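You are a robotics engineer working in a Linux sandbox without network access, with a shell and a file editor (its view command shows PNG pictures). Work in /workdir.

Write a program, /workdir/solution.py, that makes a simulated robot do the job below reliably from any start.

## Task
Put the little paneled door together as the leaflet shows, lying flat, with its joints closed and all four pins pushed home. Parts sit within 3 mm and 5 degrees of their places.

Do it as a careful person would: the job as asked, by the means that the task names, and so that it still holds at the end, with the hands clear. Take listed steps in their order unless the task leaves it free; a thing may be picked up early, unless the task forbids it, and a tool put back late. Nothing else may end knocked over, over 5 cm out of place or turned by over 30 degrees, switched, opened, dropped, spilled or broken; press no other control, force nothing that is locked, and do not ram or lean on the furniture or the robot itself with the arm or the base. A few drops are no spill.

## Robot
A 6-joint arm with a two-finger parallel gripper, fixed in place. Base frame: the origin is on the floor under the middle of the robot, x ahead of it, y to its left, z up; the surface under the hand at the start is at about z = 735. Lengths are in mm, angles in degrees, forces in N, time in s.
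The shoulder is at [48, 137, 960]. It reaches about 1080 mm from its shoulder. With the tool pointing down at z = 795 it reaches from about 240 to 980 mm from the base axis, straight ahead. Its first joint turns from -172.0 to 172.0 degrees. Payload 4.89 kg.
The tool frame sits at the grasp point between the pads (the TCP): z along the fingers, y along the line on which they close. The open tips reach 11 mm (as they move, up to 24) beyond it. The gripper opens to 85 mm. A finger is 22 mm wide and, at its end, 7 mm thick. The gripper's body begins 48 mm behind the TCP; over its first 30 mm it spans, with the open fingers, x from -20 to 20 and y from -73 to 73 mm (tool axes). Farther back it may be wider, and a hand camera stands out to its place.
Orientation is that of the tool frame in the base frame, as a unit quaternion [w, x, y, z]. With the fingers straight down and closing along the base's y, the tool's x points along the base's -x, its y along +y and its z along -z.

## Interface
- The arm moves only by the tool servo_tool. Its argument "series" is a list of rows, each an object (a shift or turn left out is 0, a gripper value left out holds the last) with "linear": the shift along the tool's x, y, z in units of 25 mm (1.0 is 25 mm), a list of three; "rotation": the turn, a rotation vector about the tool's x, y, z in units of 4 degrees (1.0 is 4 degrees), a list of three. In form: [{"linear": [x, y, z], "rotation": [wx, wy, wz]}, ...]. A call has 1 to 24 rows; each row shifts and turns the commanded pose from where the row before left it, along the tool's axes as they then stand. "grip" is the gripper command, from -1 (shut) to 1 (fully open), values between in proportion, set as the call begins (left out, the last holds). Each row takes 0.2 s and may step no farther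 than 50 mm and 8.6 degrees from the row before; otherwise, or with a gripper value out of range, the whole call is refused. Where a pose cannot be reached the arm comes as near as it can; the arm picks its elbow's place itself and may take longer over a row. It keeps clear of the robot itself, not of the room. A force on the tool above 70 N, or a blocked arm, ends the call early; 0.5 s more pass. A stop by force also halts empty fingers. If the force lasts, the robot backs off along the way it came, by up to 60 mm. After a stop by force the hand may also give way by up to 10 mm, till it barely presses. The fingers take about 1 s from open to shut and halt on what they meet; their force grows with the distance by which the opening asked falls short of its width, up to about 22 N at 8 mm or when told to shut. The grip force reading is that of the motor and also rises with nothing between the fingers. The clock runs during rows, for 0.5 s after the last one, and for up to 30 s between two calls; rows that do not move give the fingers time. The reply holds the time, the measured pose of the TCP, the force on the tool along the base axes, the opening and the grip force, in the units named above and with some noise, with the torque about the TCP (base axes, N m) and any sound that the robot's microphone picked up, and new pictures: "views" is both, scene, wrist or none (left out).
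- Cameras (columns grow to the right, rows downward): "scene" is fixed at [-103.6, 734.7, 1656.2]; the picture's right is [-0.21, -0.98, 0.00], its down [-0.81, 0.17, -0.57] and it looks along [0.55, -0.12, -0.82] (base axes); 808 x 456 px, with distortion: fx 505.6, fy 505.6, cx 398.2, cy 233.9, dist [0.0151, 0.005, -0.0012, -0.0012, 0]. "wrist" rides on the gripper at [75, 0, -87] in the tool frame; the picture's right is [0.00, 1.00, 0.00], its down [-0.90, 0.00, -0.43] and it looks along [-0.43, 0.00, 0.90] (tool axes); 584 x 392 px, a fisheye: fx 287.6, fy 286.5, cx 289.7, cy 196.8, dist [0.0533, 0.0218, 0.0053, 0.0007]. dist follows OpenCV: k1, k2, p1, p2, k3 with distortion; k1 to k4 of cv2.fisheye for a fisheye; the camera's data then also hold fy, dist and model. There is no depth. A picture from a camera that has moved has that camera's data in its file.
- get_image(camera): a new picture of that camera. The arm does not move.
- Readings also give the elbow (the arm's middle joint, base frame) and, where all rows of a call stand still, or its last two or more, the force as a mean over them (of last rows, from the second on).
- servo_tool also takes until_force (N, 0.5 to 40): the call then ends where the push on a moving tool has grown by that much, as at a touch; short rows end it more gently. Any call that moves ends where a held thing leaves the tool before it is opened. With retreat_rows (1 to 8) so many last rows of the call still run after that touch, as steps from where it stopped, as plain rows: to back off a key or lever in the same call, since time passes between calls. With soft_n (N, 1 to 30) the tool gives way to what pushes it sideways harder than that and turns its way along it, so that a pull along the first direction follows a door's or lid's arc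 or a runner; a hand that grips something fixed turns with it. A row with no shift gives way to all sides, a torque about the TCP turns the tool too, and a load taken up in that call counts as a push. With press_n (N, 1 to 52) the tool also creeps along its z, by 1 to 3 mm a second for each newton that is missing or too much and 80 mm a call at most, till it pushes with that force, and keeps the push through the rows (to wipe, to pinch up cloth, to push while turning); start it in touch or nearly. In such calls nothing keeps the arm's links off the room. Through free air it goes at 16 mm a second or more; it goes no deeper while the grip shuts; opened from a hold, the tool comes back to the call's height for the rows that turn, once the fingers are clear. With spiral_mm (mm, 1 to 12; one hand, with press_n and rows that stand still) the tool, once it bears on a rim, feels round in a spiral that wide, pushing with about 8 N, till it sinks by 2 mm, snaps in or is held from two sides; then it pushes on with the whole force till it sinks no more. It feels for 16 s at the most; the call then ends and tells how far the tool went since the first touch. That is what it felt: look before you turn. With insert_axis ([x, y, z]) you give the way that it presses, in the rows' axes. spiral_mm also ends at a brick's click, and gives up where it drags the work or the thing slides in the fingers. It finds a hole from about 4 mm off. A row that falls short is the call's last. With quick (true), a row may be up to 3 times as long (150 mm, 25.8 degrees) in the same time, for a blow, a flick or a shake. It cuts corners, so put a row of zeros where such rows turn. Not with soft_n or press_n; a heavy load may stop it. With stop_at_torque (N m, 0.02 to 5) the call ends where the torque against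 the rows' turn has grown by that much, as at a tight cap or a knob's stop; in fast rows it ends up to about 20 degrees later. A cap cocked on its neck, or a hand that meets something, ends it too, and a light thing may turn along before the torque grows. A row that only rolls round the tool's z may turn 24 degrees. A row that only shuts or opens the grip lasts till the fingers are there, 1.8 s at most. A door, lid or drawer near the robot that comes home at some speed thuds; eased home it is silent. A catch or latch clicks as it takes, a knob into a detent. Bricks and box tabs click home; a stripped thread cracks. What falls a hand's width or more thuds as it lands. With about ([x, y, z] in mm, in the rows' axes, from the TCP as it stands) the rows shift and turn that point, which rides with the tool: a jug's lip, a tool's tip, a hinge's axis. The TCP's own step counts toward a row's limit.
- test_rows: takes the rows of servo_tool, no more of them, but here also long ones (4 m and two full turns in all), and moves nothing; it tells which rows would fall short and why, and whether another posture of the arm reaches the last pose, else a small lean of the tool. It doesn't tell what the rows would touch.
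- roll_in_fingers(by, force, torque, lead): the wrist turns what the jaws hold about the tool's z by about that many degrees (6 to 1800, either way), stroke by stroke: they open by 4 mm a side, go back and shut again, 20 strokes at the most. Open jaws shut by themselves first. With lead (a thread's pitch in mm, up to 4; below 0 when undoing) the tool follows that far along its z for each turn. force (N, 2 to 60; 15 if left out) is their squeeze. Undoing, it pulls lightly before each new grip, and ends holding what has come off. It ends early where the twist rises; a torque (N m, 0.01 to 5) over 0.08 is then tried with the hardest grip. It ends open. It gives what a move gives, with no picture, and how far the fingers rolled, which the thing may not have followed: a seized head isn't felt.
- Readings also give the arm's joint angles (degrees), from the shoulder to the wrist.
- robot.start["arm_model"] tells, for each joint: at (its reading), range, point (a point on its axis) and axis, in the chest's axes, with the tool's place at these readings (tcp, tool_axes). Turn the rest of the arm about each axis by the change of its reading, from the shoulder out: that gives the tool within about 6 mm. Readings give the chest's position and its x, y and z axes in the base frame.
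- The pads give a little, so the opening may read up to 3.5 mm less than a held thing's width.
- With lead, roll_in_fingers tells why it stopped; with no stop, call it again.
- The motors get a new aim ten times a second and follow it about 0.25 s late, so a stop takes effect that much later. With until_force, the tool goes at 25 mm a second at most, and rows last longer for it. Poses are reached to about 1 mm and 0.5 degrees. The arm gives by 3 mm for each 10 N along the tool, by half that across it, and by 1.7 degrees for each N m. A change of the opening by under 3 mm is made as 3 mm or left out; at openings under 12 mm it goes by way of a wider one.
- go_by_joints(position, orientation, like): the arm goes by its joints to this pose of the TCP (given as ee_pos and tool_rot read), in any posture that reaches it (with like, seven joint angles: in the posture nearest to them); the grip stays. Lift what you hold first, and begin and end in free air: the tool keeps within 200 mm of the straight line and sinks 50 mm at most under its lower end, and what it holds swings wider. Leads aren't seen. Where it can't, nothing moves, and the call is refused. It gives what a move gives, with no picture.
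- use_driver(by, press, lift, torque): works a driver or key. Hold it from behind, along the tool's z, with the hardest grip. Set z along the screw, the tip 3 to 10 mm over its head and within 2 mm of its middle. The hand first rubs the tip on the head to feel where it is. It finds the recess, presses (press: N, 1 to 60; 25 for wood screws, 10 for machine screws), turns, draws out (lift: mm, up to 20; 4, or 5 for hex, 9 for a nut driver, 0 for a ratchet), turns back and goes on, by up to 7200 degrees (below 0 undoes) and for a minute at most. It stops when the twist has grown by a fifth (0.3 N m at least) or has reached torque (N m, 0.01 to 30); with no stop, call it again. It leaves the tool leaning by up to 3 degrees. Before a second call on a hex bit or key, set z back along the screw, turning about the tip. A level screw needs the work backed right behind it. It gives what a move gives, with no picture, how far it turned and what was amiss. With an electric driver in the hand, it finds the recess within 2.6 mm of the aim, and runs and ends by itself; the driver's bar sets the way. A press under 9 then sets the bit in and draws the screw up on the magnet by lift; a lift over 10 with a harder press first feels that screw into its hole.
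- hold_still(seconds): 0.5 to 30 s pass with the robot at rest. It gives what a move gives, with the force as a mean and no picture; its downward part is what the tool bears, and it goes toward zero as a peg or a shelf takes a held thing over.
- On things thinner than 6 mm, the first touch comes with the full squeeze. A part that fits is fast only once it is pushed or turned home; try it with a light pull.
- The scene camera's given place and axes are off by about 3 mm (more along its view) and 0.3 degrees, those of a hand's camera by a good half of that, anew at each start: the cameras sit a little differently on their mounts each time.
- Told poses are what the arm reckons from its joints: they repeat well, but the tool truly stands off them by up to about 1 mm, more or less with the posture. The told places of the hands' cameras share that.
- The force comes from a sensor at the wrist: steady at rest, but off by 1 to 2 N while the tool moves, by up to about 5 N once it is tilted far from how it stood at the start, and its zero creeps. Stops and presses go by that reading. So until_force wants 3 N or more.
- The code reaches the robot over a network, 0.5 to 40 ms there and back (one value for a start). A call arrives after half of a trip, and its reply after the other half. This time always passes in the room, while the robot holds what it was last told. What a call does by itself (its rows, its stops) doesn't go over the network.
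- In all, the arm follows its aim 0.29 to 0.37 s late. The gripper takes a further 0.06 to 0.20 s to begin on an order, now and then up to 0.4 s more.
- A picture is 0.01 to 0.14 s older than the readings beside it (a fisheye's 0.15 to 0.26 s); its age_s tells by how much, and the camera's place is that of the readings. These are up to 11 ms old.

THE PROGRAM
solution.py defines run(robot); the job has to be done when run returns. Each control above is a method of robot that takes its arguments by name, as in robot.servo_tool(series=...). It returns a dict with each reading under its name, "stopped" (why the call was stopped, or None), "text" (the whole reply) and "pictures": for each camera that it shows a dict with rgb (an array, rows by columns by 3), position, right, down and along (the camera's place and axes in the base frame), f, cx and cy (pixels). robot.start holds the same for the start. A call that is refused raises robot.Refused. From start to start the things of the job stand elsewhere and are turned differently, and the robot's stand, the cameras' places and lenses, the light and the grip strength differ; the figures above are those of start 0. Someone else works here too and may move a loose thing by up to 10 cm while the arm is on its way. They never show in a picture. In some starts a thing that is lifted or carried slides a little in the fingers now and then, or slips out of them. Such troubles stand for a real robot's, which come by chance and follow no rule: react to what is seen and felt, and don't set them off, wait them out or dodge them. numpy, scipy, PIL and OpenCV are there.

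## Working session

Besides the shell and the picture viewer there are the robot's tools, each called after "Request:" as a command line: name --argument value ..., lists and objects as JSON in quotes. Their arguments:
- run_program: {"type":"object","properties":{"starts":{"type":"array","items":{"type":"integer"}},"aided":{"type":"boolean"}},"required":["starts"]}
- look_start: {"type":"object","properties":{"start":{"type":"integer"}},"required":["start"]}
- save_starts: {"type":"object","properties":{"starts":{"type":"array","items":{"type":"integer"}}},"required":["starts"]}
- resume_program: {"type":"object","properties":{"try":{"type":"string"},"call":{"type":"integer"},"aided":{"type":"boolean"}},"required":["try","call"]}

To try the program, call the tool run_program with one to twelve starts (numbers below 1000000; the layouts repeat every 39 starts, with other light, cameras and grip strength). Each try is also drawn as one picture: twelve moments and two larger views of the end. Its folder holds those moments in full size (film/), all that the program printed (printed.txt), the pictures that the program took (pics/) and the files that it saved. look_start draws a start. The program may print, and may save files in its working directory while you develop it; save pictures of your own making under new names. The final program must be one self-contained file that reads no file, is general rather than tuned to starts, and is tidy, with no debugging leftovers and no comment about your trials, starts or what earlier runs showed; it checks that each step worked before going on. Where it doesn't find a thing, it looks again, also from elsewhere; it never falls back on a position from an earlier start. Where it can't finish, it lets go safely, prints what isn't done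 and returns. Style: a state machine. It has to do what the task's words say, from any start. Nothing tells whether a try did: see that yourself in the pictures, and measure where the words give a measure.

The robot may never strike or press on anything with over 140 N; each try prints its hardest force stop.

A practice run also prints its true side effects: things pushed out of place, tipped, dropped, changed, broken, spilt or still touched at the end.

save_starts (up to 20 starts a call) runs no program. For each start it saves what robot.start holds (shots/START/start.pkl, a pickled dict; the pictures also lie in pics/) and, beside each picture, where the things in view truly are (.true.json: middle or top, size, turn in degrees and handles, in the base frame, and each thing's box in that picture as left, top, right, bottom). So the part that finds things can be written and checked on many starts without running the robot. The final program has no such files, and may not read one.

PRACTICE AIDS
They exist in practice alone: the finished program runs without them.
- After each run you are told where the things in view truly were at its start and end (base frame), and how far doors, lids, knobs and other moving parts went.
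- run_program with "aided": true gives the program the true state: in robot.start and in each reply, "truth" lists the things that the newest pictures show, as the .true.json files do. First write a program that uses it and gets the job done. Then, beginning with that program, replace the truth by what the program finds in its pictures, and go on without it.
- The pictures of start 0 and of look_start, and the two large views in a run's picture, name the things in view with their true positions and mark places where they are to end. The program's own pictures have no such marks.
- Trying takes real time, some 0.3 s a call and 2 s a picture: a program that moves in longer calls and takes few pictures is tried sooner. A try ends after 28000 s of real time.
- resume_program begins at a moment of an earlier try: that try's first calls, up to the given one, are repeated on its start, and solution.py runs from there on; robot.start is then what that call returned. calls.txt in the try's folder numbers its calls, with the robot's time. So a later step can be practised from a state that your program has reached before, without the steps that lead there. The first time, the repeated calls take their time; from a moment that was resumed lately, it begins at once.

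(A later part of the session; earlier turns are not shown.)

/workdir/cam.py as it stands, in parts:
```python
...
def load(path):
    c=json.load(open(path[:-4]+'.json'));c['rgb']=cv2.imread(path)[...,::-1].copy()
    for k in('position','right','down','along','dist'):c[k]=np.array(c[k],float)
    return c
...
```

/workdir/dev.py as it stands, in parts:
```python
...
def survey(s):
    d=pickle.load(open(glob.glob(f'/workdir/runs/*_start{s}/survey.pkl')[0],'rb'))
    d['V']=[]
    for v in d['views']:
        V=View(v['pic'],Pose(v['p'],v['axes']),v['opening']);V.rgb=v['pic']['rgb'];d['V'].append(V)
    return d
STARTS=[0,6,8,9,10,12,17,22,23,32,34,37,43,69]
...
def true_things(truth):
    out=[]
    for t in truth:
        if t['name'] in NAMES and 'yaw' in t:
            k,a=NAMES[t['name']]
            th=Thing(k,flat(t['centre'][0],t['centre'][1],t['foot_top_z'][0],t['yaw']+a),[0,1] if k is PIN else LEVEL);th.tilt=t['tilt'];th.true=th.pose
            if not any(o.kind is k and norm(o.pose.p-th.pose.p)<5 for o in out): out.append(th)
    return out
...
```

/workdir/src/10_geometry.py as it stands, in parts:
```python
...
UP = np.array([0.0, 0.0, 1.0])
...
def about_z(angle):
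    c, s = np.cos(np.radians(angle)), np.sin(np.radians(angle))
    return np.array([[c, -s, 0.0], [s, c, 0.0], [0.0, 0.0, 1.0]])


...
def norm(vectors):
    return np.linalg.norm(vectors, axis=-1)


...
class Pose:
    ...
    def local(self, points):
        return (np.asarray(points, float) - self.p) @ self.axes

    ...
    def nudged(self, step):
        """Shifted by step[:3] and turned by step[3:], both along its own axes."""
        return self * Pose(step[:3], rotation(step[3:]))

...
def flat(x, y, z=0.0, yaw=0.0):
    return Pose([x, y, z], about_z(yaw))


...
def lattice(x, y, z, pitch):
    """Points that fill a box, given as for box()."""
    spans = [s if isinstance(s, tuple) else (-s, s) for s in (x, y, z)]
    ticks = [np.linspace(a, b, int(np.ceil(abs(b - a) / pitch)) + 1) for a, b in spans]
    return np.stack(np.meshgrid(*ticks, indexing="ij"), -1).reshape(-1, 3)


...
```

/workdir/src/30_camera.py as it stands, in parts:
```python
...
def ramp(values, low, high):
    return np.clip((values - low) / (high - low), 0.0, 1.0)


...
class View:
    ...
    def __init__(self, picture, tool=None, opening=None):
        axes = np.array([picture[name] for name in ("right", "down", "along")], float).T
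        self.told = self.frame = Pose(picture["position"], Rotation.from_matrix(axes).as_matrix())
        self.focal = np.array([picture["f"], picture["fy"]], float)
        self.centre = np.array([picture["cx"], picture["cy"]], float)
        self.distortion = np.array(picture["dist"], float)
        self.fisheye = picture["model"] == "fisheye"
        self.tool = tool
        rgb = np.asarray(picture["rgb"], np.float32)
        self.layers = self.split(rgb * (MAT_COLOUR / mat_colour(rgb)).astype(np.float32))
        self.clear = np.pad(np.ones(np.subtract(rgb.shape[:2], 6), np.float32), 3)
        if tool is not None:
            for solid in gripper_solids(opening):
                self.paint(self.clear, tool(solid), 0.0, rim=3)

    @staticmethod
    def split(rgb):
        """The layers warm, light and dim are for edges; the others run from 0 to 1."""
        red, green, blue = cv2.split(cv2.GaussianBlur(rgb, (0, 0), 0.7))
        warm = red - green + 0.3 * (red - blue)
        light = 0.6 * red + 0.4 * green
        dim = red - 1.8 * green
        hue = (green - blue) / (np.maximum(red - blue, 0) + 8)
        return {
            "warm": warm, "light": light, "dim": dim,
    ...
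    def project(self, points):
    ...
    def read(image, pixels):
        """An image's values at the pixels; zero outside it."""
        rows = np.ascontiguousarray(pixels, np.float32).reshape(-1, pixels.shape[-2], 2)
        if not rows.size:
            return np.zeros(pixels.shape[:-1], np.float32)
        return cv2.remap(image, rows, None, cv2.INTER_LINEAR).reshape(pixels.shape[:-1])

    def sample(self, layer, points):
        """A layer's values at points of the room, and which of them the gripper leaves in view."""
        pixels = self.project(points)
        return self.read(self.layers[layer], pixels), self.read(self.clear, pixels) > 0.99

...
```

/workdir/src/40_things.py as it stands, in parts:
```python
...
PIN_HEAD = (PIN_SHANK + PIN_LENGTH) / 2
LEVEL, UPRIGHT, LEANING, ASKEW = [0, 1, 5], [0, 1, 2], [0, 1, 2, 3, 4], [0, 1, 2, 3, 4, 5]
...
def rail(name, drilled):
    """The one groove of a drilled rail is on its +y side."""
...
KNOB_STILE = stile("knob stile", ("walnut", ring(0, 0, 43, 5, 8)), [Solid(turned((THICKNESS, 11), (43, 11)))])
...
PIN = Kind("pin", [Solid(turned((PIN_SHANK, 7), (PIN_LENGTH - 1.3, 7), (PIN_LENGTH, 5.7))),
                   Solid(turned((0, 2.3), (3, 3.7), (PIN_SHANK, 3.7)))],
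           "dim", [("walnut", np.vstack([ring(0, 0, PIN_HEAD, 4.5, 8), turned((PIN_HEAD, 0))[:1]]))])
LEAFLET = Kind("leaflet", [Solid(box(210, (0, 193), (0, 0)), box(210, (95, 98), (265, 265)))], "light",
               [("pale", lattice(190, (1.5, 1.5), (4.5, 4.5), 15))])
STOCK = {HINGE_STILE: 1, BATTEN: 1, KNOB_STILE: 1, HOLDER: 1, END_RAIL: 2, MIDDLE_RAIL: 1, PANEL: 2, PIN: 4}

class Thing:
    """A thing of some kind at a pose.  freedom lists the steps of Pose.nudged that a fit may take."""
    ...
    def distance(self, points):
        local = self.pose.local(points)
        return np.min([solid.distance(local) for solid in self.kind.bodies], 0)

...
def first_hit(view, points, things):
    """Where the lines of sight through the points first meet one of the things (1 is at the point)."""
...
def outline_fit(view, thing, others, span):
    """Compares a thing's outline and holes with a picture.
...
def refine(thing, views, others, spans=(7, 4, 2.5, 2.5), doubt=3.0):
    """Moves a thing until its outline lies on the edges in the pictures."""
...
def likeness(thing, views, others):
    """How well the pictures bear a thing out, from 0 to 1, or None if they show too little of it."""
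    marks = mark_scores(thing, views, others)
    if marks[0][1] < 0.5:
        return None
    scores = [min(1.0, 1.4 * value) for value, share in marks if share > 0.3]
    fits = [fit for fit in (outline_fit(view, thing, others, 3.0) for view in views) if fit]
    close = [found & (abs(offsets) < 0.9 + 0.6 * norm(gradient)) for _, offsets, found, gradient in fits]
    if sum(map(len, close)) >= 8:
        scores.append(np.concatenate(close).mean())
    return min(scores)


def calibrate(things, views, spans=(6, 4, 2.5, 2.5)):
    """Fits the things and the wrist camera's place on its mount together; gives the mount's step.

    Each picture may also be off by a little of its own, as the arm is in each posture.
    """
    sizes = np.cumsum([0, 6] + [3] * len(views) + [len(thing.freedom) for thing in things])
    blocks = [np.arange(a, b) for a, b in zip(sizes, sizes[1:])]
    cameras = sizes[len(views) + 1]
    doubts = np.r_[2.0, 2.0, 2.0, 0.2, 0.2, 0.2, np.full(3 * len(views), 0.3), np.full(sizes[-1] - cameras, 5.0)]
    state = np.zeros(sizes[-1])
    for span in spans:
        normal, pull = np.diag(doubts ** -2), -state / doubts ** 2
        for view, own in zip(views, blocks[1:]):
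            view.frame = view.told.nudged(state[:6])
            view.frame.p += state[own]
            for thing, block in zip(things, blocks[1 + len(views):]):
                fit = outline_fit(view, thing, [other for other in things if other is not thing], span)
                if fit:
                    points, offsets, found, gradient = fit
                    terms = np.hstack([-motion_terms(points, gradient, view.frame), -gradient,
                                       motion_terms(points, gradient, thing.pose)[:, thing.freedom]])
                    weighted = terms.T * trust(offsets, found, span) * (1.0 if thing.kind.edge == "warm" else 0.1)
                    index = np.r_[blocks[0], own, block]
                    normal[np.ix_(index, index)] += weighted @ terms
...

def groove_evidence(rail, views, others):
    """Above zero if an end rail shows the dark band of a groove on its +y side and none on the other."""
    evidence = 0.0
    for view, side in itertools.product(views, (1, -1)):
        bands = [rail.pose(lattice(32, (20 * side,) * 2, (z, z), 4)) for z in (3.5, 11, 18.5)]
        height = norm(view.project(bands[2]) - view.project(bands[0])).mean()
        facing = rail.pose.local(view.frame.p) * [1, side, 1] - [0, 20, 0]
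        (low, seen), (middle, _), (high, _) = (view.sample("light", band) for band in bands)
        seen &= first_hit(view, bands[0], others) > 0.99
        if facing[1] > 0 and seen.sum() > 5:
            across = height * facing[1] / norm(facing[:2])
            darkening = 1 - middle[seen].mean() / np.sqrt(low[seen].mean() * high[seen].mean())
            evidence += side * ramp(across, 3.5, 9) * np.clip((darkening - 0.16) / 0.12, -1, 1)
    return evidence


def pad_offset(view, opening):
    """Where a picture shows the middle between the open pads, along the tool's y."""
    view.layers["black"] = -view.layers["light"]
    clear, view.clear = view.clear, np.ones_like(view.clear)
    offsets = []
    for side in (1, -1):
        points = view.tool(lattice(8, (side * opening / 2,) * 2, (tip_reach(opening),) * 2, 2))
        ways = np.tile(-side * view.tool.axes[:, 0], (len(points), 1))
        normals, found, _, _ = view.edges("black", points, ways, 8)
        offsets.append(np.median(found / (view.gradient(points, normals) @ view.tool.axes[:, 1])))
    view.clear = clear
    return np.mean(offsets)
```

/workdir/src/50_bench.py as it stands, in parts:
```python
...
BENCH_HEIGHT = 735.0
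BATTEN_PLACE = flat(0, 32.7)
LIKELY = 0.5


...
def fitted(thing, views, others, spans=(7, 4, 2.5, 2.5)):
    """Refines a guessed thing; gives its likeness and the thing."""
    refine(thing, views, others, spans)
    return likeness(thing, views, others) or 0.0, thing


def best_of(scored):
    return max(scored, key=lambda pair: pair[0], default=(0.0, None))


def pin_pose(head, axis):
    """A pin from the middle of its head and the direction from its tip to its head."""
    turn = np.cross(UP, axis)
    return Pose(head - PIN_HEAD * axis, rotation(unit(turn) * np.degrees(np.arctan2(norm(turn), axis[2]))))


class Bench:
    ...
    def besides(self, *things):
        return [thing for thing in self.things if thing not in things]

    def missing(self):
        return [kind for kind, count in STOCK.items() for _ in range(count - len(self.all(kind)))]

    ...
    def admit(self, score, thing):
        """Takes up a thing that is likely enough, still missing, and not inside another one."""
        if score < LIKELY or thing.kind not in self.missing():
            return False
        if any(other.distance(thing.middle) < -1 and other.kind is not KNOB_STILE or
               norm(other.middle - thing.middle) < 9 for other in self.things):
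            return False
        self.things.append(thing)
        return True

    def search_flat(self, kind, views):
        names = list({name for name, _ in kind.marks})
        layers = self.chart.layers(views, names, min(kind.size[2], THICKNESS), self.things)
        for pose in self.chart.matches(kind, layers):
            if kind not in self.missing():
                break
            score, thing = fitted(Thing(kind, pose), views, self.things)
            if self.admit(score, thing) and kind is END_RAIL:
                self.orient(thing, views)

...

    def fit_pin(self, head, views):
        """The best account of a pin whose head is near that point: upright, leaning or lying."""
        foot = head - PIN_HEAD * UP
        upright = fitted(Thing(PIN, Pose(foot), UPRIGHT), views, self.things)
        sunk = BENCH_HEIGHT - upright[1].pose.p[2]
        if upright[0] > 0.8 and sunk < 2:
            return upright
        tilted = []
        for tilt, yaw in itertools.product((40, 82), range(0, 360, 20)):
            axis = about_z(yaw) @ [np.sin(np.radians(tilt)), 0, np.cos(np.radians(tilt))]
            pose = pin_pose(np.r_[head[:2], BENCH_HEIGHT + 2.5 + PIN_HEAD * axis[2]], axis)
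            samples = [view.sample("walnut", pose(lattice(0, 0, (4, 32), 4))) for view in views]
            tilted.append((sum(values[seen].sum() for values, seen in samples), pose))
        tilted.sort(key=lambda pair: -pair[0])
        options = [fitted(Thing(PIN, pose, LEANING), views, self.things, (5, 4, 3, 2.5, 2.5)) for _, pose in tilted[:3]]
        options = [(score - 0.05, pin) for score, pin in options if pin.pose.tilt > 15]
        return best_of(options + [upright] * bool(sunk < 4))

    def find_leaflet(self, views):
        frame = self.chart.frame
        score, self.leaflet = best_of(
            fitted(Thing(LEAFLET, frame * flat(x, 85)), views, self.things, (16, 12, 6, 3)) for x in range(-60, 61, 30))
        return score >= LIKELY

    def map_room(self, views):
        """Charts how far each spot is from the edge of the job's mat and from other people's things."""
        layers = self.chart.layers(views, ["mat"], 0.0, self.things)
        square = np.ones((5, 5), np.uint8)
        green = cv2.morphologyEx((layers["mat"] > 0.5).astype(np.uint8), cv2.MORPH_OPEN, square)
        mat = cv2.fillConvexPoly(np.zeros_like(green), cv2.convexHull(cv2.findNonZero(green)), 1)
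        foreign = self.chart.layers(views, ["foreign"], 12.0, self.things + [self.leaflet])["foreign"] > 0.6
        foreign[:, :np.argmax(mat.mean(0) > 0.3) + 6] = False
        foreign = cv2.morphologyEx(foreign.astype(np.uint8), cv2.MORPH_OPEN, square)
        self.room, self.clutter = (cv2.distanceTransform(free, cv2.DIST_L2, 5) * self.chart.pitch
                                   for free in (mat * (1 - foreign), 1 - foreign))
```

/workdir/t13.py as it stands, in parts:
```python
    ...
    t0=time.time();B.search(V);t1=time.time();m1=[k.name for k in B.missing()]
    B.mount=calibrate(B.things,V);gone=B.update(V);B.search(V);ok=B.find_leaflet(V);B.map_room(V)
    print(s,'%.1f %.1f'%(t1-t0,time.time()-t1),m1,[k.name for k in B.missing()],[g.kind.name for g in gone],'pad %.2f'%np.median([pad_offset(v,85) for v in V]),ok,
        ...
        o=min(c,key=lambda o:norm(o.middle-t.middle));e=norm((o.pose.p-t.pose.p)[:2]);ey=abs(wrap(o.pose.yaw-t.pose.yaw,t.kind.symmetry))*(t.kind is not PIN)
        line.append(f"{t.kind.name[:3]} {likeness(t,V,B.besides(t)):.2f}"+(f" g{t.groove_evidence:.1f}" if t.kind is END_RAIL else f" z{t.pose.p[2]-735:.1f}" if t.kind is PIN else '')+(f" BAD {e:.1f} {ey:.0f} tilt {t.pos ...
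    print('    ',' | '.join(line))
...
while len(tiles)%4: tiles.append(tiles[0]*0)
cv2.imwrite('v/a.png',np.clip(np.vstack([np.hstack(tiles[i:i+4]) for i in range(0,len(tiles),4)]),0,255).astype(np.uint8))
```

```bash
cd /workdir && python3 - <<'E'
s=open('src/30_camera.py').read()
s=s.replace("        self.tool = tool\n","        self.tool = tool\n        self.slack = 3.0\n")
s=s.replace('''    @staticmethod
    def split(rgb):''','''    def correct(self, mount):
        """Applies the camera's measured place on its mount; slack is the error left, in mm."""
        self.frame, self.slack = self.told.nudged(mount), 0.6

    @staticmethod
    def split(rgb):''')
open('src/30_camera.py','w').write(s)
s=open('src/40_things.py').read()
s=s.replace('''    fits = [fit for fit in (outline_fit(view, thing, others, 3.0) for view in views) if fit]
    close = [found & (abs(offsets) < 0.9 + 0.6 * norm(gradient)) for _, offsets, found, gradient in fits]
''','''    close = []
    for view in views:
        fit = outline_fit(view, thing, others, 2.5 + round(view.slack))
        if fit:
            _, offsets, found, gradient = fit
            close.append(found & (abs(offsets) < 0.9 + view.slack * norm(gradient)))
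''')
s=s.replace('''        view.frame = view.told.nudged(state[:6])
    calibrate.state = state
''','''        view.correct(state[:6])
''')
s=s.replace("def calibrate(things, views, spans=(6, 4, 2.5, 2.5))","def calibrate(things, views, spans=(8, 6, 4, 2.5, 2.5))")
s=s.replace('''               [("pale", lattice(190, (1.5, 1.5), (4.5, 4.5), 15))])
''','''               [("pale", lattice(200, (1.5, 1.5), (4.5, 4.5), 15))])
''')
open('src/40_things.py','w').write(s)
s=open('src/50_bench.py').read()
s=s.replace('''            score, thing = fitted(Thing(kind, pose), views, self.things)
''','''            ways = (pose, pose * flat(0, 0, 0, 180)) if kind is KNOB_STILE else (pose,)
            score, thing = best_of(fitted(Thing(kind, way), views, self.things) for way in ways)
''')
s=s.replace("if score < LIKELY or thing.kind not in self.missing():","if score < (CERTAIN if thing.kind is PIN else LIKELY) or thing.kind not in self.missing():")
s=s.replace("LIKELY = 0.5\n","LIKELY, CERTAIN = 0.6, 0.75\n")
a=s.index("    def find_leaflet");b=s.index("    def map_room")
s=s[:a]+'''    def find_leaflet(self, views):
        """Slides the leaflet's bottom edge along the bench to where the white ends on both sides."""
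        frame = self.chart.frame
        leaflet = Thing(LEAFLET, frame * flat(0, 85))
        refine(leaflet, views, self.things, (16, 12, 6, 3))
        strip = leaflet.pose(lattice(400, (2, 2), (5.5, 5.5), 4))
        samples = [view.sample("pale", strip) for view in views]
        white = sum((values - 0.4) * seen for values, seen in samples) / (0.5 + sum(seen for _, seen in samples))
        middle = np.argmax(np.convolve(white, np.ones(105), "same"))
        leaflet.pose = leaflet.pose * flat(leaflet.pose.local(strip[middle])[0], 0)
        if fitted(leaflet, views, self.things)[0] >= LIKELY:
            self.leaflet = leaflet

'''+s[b:]
open('src/50_bench.py','w').write(s)
s=open('t13.py').read()
s=s.replace("{likeness(t,V,B.besides(t)):.2f}","{likeness(t,V,B.besides(t)) or -1:.2f}").replace("ok=B.find_leaflet(V)","B.find_leaflet(V);ok=round(likeness(B.leaflet,V,B.things),2)").replace("'v/a.png'","f'v/a{sys.argv[1]}.png'")
open('t13.py','w').write(s)
E
export OMP_NUM_THREADS=1 OPENBLAS_NUM_THREADS=1; python3 t13.py 0 6 8 9 10 12 17 > v/o1.txt 2>&1 & python3 t13.py 22 23 32 34 37 43 69 > v/o2.txt 2>&1; wait; cat v/o1.txt v/o2.txt | sed 's/np.float64//; s/array//; s/ 1.00//g; s/ 0.9[0-9]//g'
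```

```text
0 10.0 3.6 [] [] [] pad -0.06 [(([-3.06, -3.69,  1.  ]), (-0.4))]
     hin | kno | pin | end g2.4 | end g4.6 | mid | pan | pan | pin z1.0 | pin z0.6 | pin z-0.0 | pin z0.4
6 9.5 3.3 [] [] [] pad 0.16 [(([-3.8 , -2.85,  1.  ]), (0.2))]
     hin | kno | pin | end g2.0 | end g1.7 | mid | pan | pan | pin z-1.1 | pin z-0.3 | pin z-0.5 | pin z0.4
Traceback (most recent call last):
  File "/workdir/t13.py", line 8, in <module>
    B.mount=calibrate(B.things,V);gone=B.update(V);B.search(V);B.find_leaflet(V);ok=round(likeness(B.leaflet,V,B.things),2);B.map_room(V)
                                                                                          ~~~~~~~~^^^^^^^^^^^^^^^^^^^^^^
  File "/workdir/src/40_things.py", line 179, in likeness
    marks = mark_scores(thing, views, others)
  File "/workdir/src/40_things.py", line 165, in mark_scores
    for layer, points in thing.kind.marks:
                         ^^^^^^^^^^
AttributeError: 'NoneType' object has no attribute 'kind'
/workdir/src/40_things.py:241: RuntimeWarning: divide by zero encountered in scalar divide
  darkening = 1 - middle[seen].mean() / np.sqrt(low[seen].mean() * high[seen].mean())
22 11.3 9.4 ['pin', 'pin'] [] [] pad 0.69 [(([-1.33, -2.05,  1.  ]), (-0.2))]
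     hin | kno | pin 0.88 | end g1.1 | end g0.5 | mid | pan | pan | pin z-0.1 | pin z-0.2 BAD 9.6 0 tilt 39/41 | pin z-0.3 | pin z-0.0
23 10.1 3.3 [] [] [] pad -0.15 [(([-3.99, -2.93,  1.  ]), (-0.0))]
     hin | kno | pin | end g3.6 | end g1.7 | mid | pan | pan | pin z0.1 | pin z-0.1 | pin z-0.1 | pin 0.76 z3.4 BAD 18.0 0 tilt 40/0
32 9.3 3.3 [] [] [] pad 0.14 [(([-1.86, -3.1 ,  1.  ]), (0.1))]
     hin | kno | pin | end g2.7 | end g1.4 | mid | pan | pan | pin z-2.2 | pin z-0.1 | pin z0.2 | pin z-0.2
34 9.5 3.1 [] [] [] pad -0.14 [(([-1.24, -2.58,  1.  ]), (0.2))]
     hin | kno | pin | end g1.6 | end g2.9 | mid | pan | pan | pin z0.2 | pin z-3.3 BAD 3.1 0 tilt 0/0 | pin z0.4 | pin z-0.4
37 9.4 3.0 [] [] [] pad 0.31 [(([-3.2, -1.2,  1. ]), (0.1))]
     hin | kno | pin | end g2.5 | end g1.3 | mid | pan | pan | pin z-0.2 | pin z-0.4 | pin -1.00 z-0.9 | pin -1.00 z3.4 BAD 19.1 0 tilt 40/0
43 9.3 3.7 [] [] [] pad -0.01 [(([-3.03, -4.16,  1.  ]), (-0.3))]
     hin | kno | pin | end g0.5 | end g2.2 | mid | pan | pan | pin z-0.1 | pin z-0.6 | pin z-0.4 | pin z-0.5
69 10.9 3.8 [] [] [] pad -0.66 [(([-3.  , -1.91,  1.  ]), (-0.4))]
     hin | kno | pin | end g0.6 BAD 1.3 180 tilt 0/0 | end g0.0 BAD 1.5 180 tilt 0/0 | mid | pan | pan | pin z0.3 | pin z0.8 | pin z0.0 | pin z0.0
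```

```bash
cd /workdir && cat > t15.py <<'E'
exec(open('dev.py').read())
import os
tiles=[];rows=[]
for s in STARTS:
    d=survey(s);T=true_things(d['truth']);V=d['V']
    m=calibrate([t for t in T if not t.tilt],V)
    for r in T:
        if r.kind is not END_RAIL: continue
        for side in(1,-1):
            for v in V:
                zs=np.arange(-4,27,.5)
                P=r.pose(np.stack(np.meshgrid(np.arange(-40,40,1.),[20.*side],zs,indexing='ij'),-1)[:,0])
                val,seen=v.sample('light',P);f=r.pose.local(v.frame.p)*[1,side,1]-[0,20,0]
                px=v.project(P);h=norm(px[40,45]-px[40,15])*f[1]/norm(f[:2])
                if f[1]>0 and seen.mean()>.9 and h>3 and (first_hit(v,P[:,15],[o for o in T if o is not r])>.99).all():
                    rows.append((s,side,h,val.mean(0)))
pickle.dump(rows,open('v/g.pkl','wb'))
E
python3 t15.py; cat > t16.py <<'E'
import pickle,numpy as np,cv2
rows=pickle.load(open('v/g.pkl','rb'));zs=np.arange(-4,27,.5)
im=np.full((800,1600,3),255,np.uint8)
for s,side,h,p in rows:
    c=0 if h<4.5 else 1 if h<6.5 else 2 if h<9 else 3
    pts=np.c_[c*400+(zs+4)*12+10,(400 if side>0 else 800)-p*1.5].astype(np.int32)
    cv2.polylines(im,[pts],False,(0,0,255) if s==69 else (120,120,120),1)
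for c in range(4):
    for z in(0,7,11,15,22): im[::4,c*400+(z+4)*12+10]=(255,0,0)
cv2.imwrite('v/a.png',im)
E
python3 t16.py
```

```text
(no output)
```

View /workdir/v/a.png

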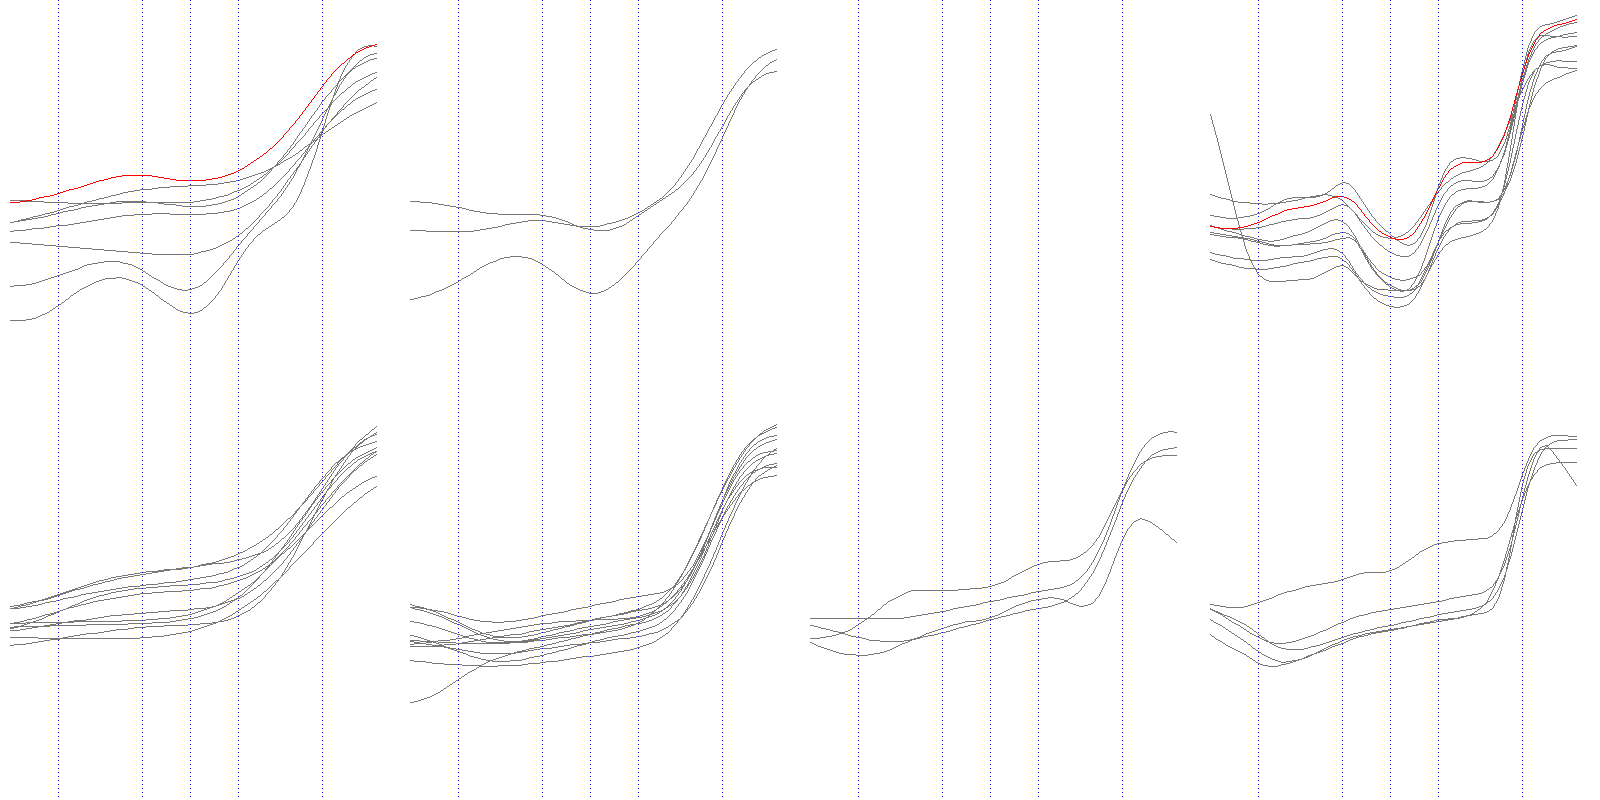

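```bash
cd /workdir && python3 - <<'E'
s=open('src/40_things.py').read()
a=s.index("def groove_evidence");b=s.index("def pad_offset")
s=s[:a]+'''def groove_evidence(rail, views, others):
    """Above zero if an end rail shows the dark band of a groove on its +y side and none on the other."""
    evidence = 0.0
    for view, side in itertools.product(views, (1, -1)):
        lip, groove = (rail.pose(lattice(36, (20 * side,) * 2, (z, z), 3)) for z in (5.5, 12))
        (bright, seen), (dark, _) = view.sample("light", lip), view.sample("light", groove)
        seen &= (first_hit(view, lip, others) > 0.99) & (bright > 10)
        facing = rail.pose.local(view.frame.p) * [1, side, 1] - [0, 20, 0]
        if view.slack < 1 and facing[1] > 0 and seen.sum() > 8:
            pixels = norm(view.project(groove) - view.project(lip)).mean() * facing[1] / norm(facing[:2])
            darkening = 1 - dark[seen].mean() / bright[seen].mean()
            evidence += side * ramp(pixels, 1.5, 4.0) * np.clip(darkening / 0.08, -1, 1)
    return evidence


'''+s[b:]
open('src/40_things.py','w').write(s)
s=open('src/50_bench.py').read()
a=s.index("    def fit_pin");b=s.index("    def find_leaflet")
s=s[:a]+'''    def fit_pin(self, head, views):
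        """The best account of a pin whose head is seen near that point: upright, leaning or lying."""
        eyes = [view.frame.p - head for view in views if view.sample("walnut", head[None])[1][0]]
        sight = sum(eye / norm(eye) ** 3 for eye in eyes) + 1e-9 * UP

        def guess(axis, height):
            return pin_pose(head + sight * (BENCH_HEIGHT + height - head[2]) / sight[2], axis)

        def walnut(pose):
            samples = [view.sample("walnut", pose(lattice(0, 0, (2, 32), 3))) for view in views]
            return sum(values[seen].sum() for values, seen in samples)

        poses = [guess(UP, height) for height in {PIN_HEAD, max(PIN_HEAD, head[2] - BENCH_HEIGHT)}]
        score, pin = best_of(fitted(Thing(PIN, pose, UPRIGHT), views, self.things) for pose in poses)
        options = [(score, pin)] if pin.pose.p[2] > BENCH_HEIGHT - 4 else []
        if options and score > 0.9:
            return options[0]
        for tilt in np.radians([40, 80]):
            axes = [about_z(yaw) @ [np.sin(tilt), 0, np.cos(tilt)] for yaw in range(0, 360, 15)]
            pose = max((guess(axis, 2.5 + PIN_HEAD * axis[2]) for axis in axes), key=walnut)
            score, pin = fitted(Thing(PIN, pose, LEANING), views, self.things, (6, 5, 4, 3, 2.5, 2.5))
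            if pin.pose.tilt > 15:
                options.append((score - 0.08, pin))
        return best_of(options)

'''+s[b:]
s=s.replace('''        if any(other.distance(thing.middle) < -1 and other.kind is not KNOB_STILE or
               norm(other.middle - thing.middle) < 9 for other in self.things):
            return False
''','''        if any(other.distance(thing.middle) < 0 or thing.distance(other.middle) < 0 or
               other.kind is thing.kind and other.distance(thing.middle) < 5 for other in self.things):
            return False
''')
open('src/50_bench.py','w').write(s)
E
cat > t17.py <<'E'
exec(open('dev.py').read())
H=json.load(open('hinge.json'))
d=survey(8);T=true_things(d['truth']);V=d['V'];calibrate(T,V)
door=flat(*H[str(d['lay'])],735,-51.4)
print([(door.local(t['centre']),t['yaw']) for t in d['truth'] if t['name']=='leaflet'])
for s in STARTS:
    e=survey(s);dr=flat(*H[str(e['lay'])],735,-51.4)
    print([np.r_[dr.local(t['centre'])[:2]-[0,96.5],t['yaw']+51.4].round().tolist() for t in e['truth'] if t['name']=='leaflet' and abs(dr.local(t['centre'])[0])<300][:1],end=' ')
E
python3 t17.py
```

```text
[(array([-46.39, 159.87, 133.  ]), -47.0)]
[[-30.0, 79.0, 1.0]] [[33.0, 85.0, -2.0]] [[-46.0, 63.0, 4.0]] [[33.0, 97.0, 3.0]] [[55.0, 76.0, 0.0]] [[0.0, 109.0, 0.0]] [[-43.0, 77.0, -3.0]] [[-40.0, 97.0, 2.0]] [[-36.0, 73.0, 2.0]] [[-127.0, 93.0, -1.0]] [[21.0, 91.0, -2.0]] [[-58.0, 108.0, 0.0]] [[-101.0, 103.0, -2.0]] [[63.0, 84.0, 1.0]] 
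```

```bash
cd /workdir && python3 - <<'E'
s=open('src/50_bench.py').read()
a=s.index("    def find_leaflet");b=s.index("    def map_room")
s=s[:a]+'''    def find_leaflet(self, views):
        """Finds the leaflet's bottom edge behind the batten, and then where the white ends on it."""
        def white(points):
            samples = [view.sample("pale", points) for view in views]
            return sum((values - 0.4) * seen for values, seen in samples) / (0.5 + sum(seen for _, seen in samples))

        poses = [self.chart.frame * flat(0, y, 0, yaw) for y in range(50, 150, 3) for yaw in range(-10, 11)]
        above, before = (white(np.array([pose(lattice(120, (y, y), (z, z), 8)) for pose in poses]))
                         for y, z in ((2, 5.5), (-4, 0)))
        pose = poses[np.argmax((above - before).mean(1))]
        strip = lattice(450, (3, 3), (8, 8), 4)
        middle = strip[np.argmax(np.convolve(white(pose(strip)), np.ones(105), "same"))]
        score, leaflet = fitted(Thing(LEAFLET, pose * flat(middle[0], 0)), views, self.things)
        if score >= LIKELY:
            self.leaflet = leaflet

'''+s[b:]
open('src/50_bench.py','w').write(s)
E
export OMP_NUM_THREADS=1 OPENBLAS_NUM_THREADS=1; python3 t13.py 0 6 8 9 10 12 17 > v/o1.txt 2>&1 & python3 t13.py 22 23 32 34 37 43 69 > v/o2.txt 2>&1; wait; cat v/o1.txt v/o2.txt | sed 's/np.float64//; s/array//; s/ 1.00//g; s/ 0.9[0-9]//g'; python3 -c "
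import cv2,numpy as np
cv2.imwrite('v/a.png',np.vstack([cv2.imread('v/a0.png'),cv2.imread('v/a22.png')]))"
```

```text
0 10.7 3.7 [] [] [] pad -0.06 [(([-3.05, -3.69,  1.  ]), (-0.4))]
     hin | kno | pin | end g1.9 | end g1.8 | mid | pan | pan | pin z1.0 | pin z0.6 | pin z-0.0 | pin z0.4
6 9.8 3.4 [] [] [] pad 0.22 [(([-3.78, -2.87,  1.  ]), (0.2))]
     hin | kno | pin | end g1.0 | end g1.0 | mid | pan | pan | pin z-1.1 | pin z-0.3 | pin z-0.5 | pin z0.4
8 10.0 3.6 [] [] [] pad 0.57 [(([-0.96, -1.85,  1.  ]), (-0.1))]
     hin | kno | pin | end g0.9 | end g2.0 | mid | pan | pan | pin z0.1 | pin z-0.2 | pin z0.2 | pin z0.8
9 10.5 3.7 [] [] [] pad -0.54 [(([-4.64, -1.69,  1.  ]), (-0.2))]
     hin | kno | pin | end g1.4 | end g1.0 | mid | pan | pan | pin z-0.4 | pin z-0.1 | pin z-0.1 | pin z0.0
10 10.3 3.6 [] [] [] pad -0.14 [(([-2.87, -1.93,  1.  ]), (-0.4))]
     hin | kno | pin 0.87 | end g1.1 | end g1.8 | mid | pan | pan | pin z0.6 | pin z0.4 | pin z0.3 | pin z0.2
12 10.8 3.7 [] [] [] pad -0.07 1.0 [(([-1.26, -1.97,  1.  ]), (0.4))]
     hin | kno | pin | end g1.0 | end g1.8 | mid | pan | pan 0.89 | pin z-0.3 | pin z-0.0 | pin z-0.5 | pin z0.7
17 10.4 3.8 [] [] [] pad -0.20 [(([-2.94, -2.46,  1.  ]), (-0.1))]
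     hin | kno | pin | end g0.2 | end g1.1 | mid | pan | pan | pin z0.2 | pin z0.2 | pin z0.4 | pin z0.1
22 11.0 10.0 ['pin'] [] ['pin'] pad 0.69 [(([-1.34, -2.05,  1.  ]), (-0.2))]
     hin | kno | pin 0.88 | end g0.9 | end g0.2 | mid | pan | pan | pin z-0.1 | pin z-0.2 BAD 9.6 0 tilt 39/41 | pin z-0.3 | pin z-0.0
23 10.2 3.5 [] [] [] pad -0.15 [(([-3.92, -2.85,  1.  ]), (-0.0))]
     hin | kno | pin | end g2.4 | end g0.4 | mid | pan | pan | pin z0.1 | pin z-0.1 | pin z-0.2 | pin z-0.1
32 10.3 3.9 [] [] [] pad 0.14 [(([-1.95, -2.97,  1.  ]), (0.1))]
     hin | kno | pin | end g1.4 | end g0.9 | mid | pan | pan | pin z-2.2 | pin z-0.1 | pin z-0.2 | pin z0.2
34 10.8 3.6 [] [] [] pad -0.13 [(([-1.24, -2.58,  1.  ]), (0.2))]
     hin | kno | pin | end g1.0 | end g1.7 | mid | pan | pan | pin z0.2 | pin z0.4 | pin z-0.4 | pin z11.6 BAD 11.4 0 tilt 89/0
37 10.6 3.6 [] [] [] pad 0.32 [(([-3.19, -1.2 ,  1.  ]), (0.1))]
     hin | kno | pin | end g1.2 | end g0.2 | mid | pan | pan | pin z-0.2 | pin z-0.3 | pin z-1.7 | pin 0.85 z3.5 BAD 17.4 0 tilt 81/90
43 10.5 3.8 [] [] [] pad -0.01 [(([-3.02, -4.18,  1.  ]), (-0.3))]
     hin | kno | pin | end g0.1 | end g1.0 | mid | pan | pan | pin z-0.1 | pin z-0.6 | pin z-0.4 | pin z-0.5
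69 11.1 4.0 [] [] [] pad -0.66 [(([-3.01, -1.88,  1.  ]), (-0.4))]
     hin | kno | pin | end g1.0 | end g0.0 BAD 1.5 180 tilt 0/0 | mid | pan | pan | pin z0.3 | pin z0.8 | pin z0.0 | pin z-0.0
```

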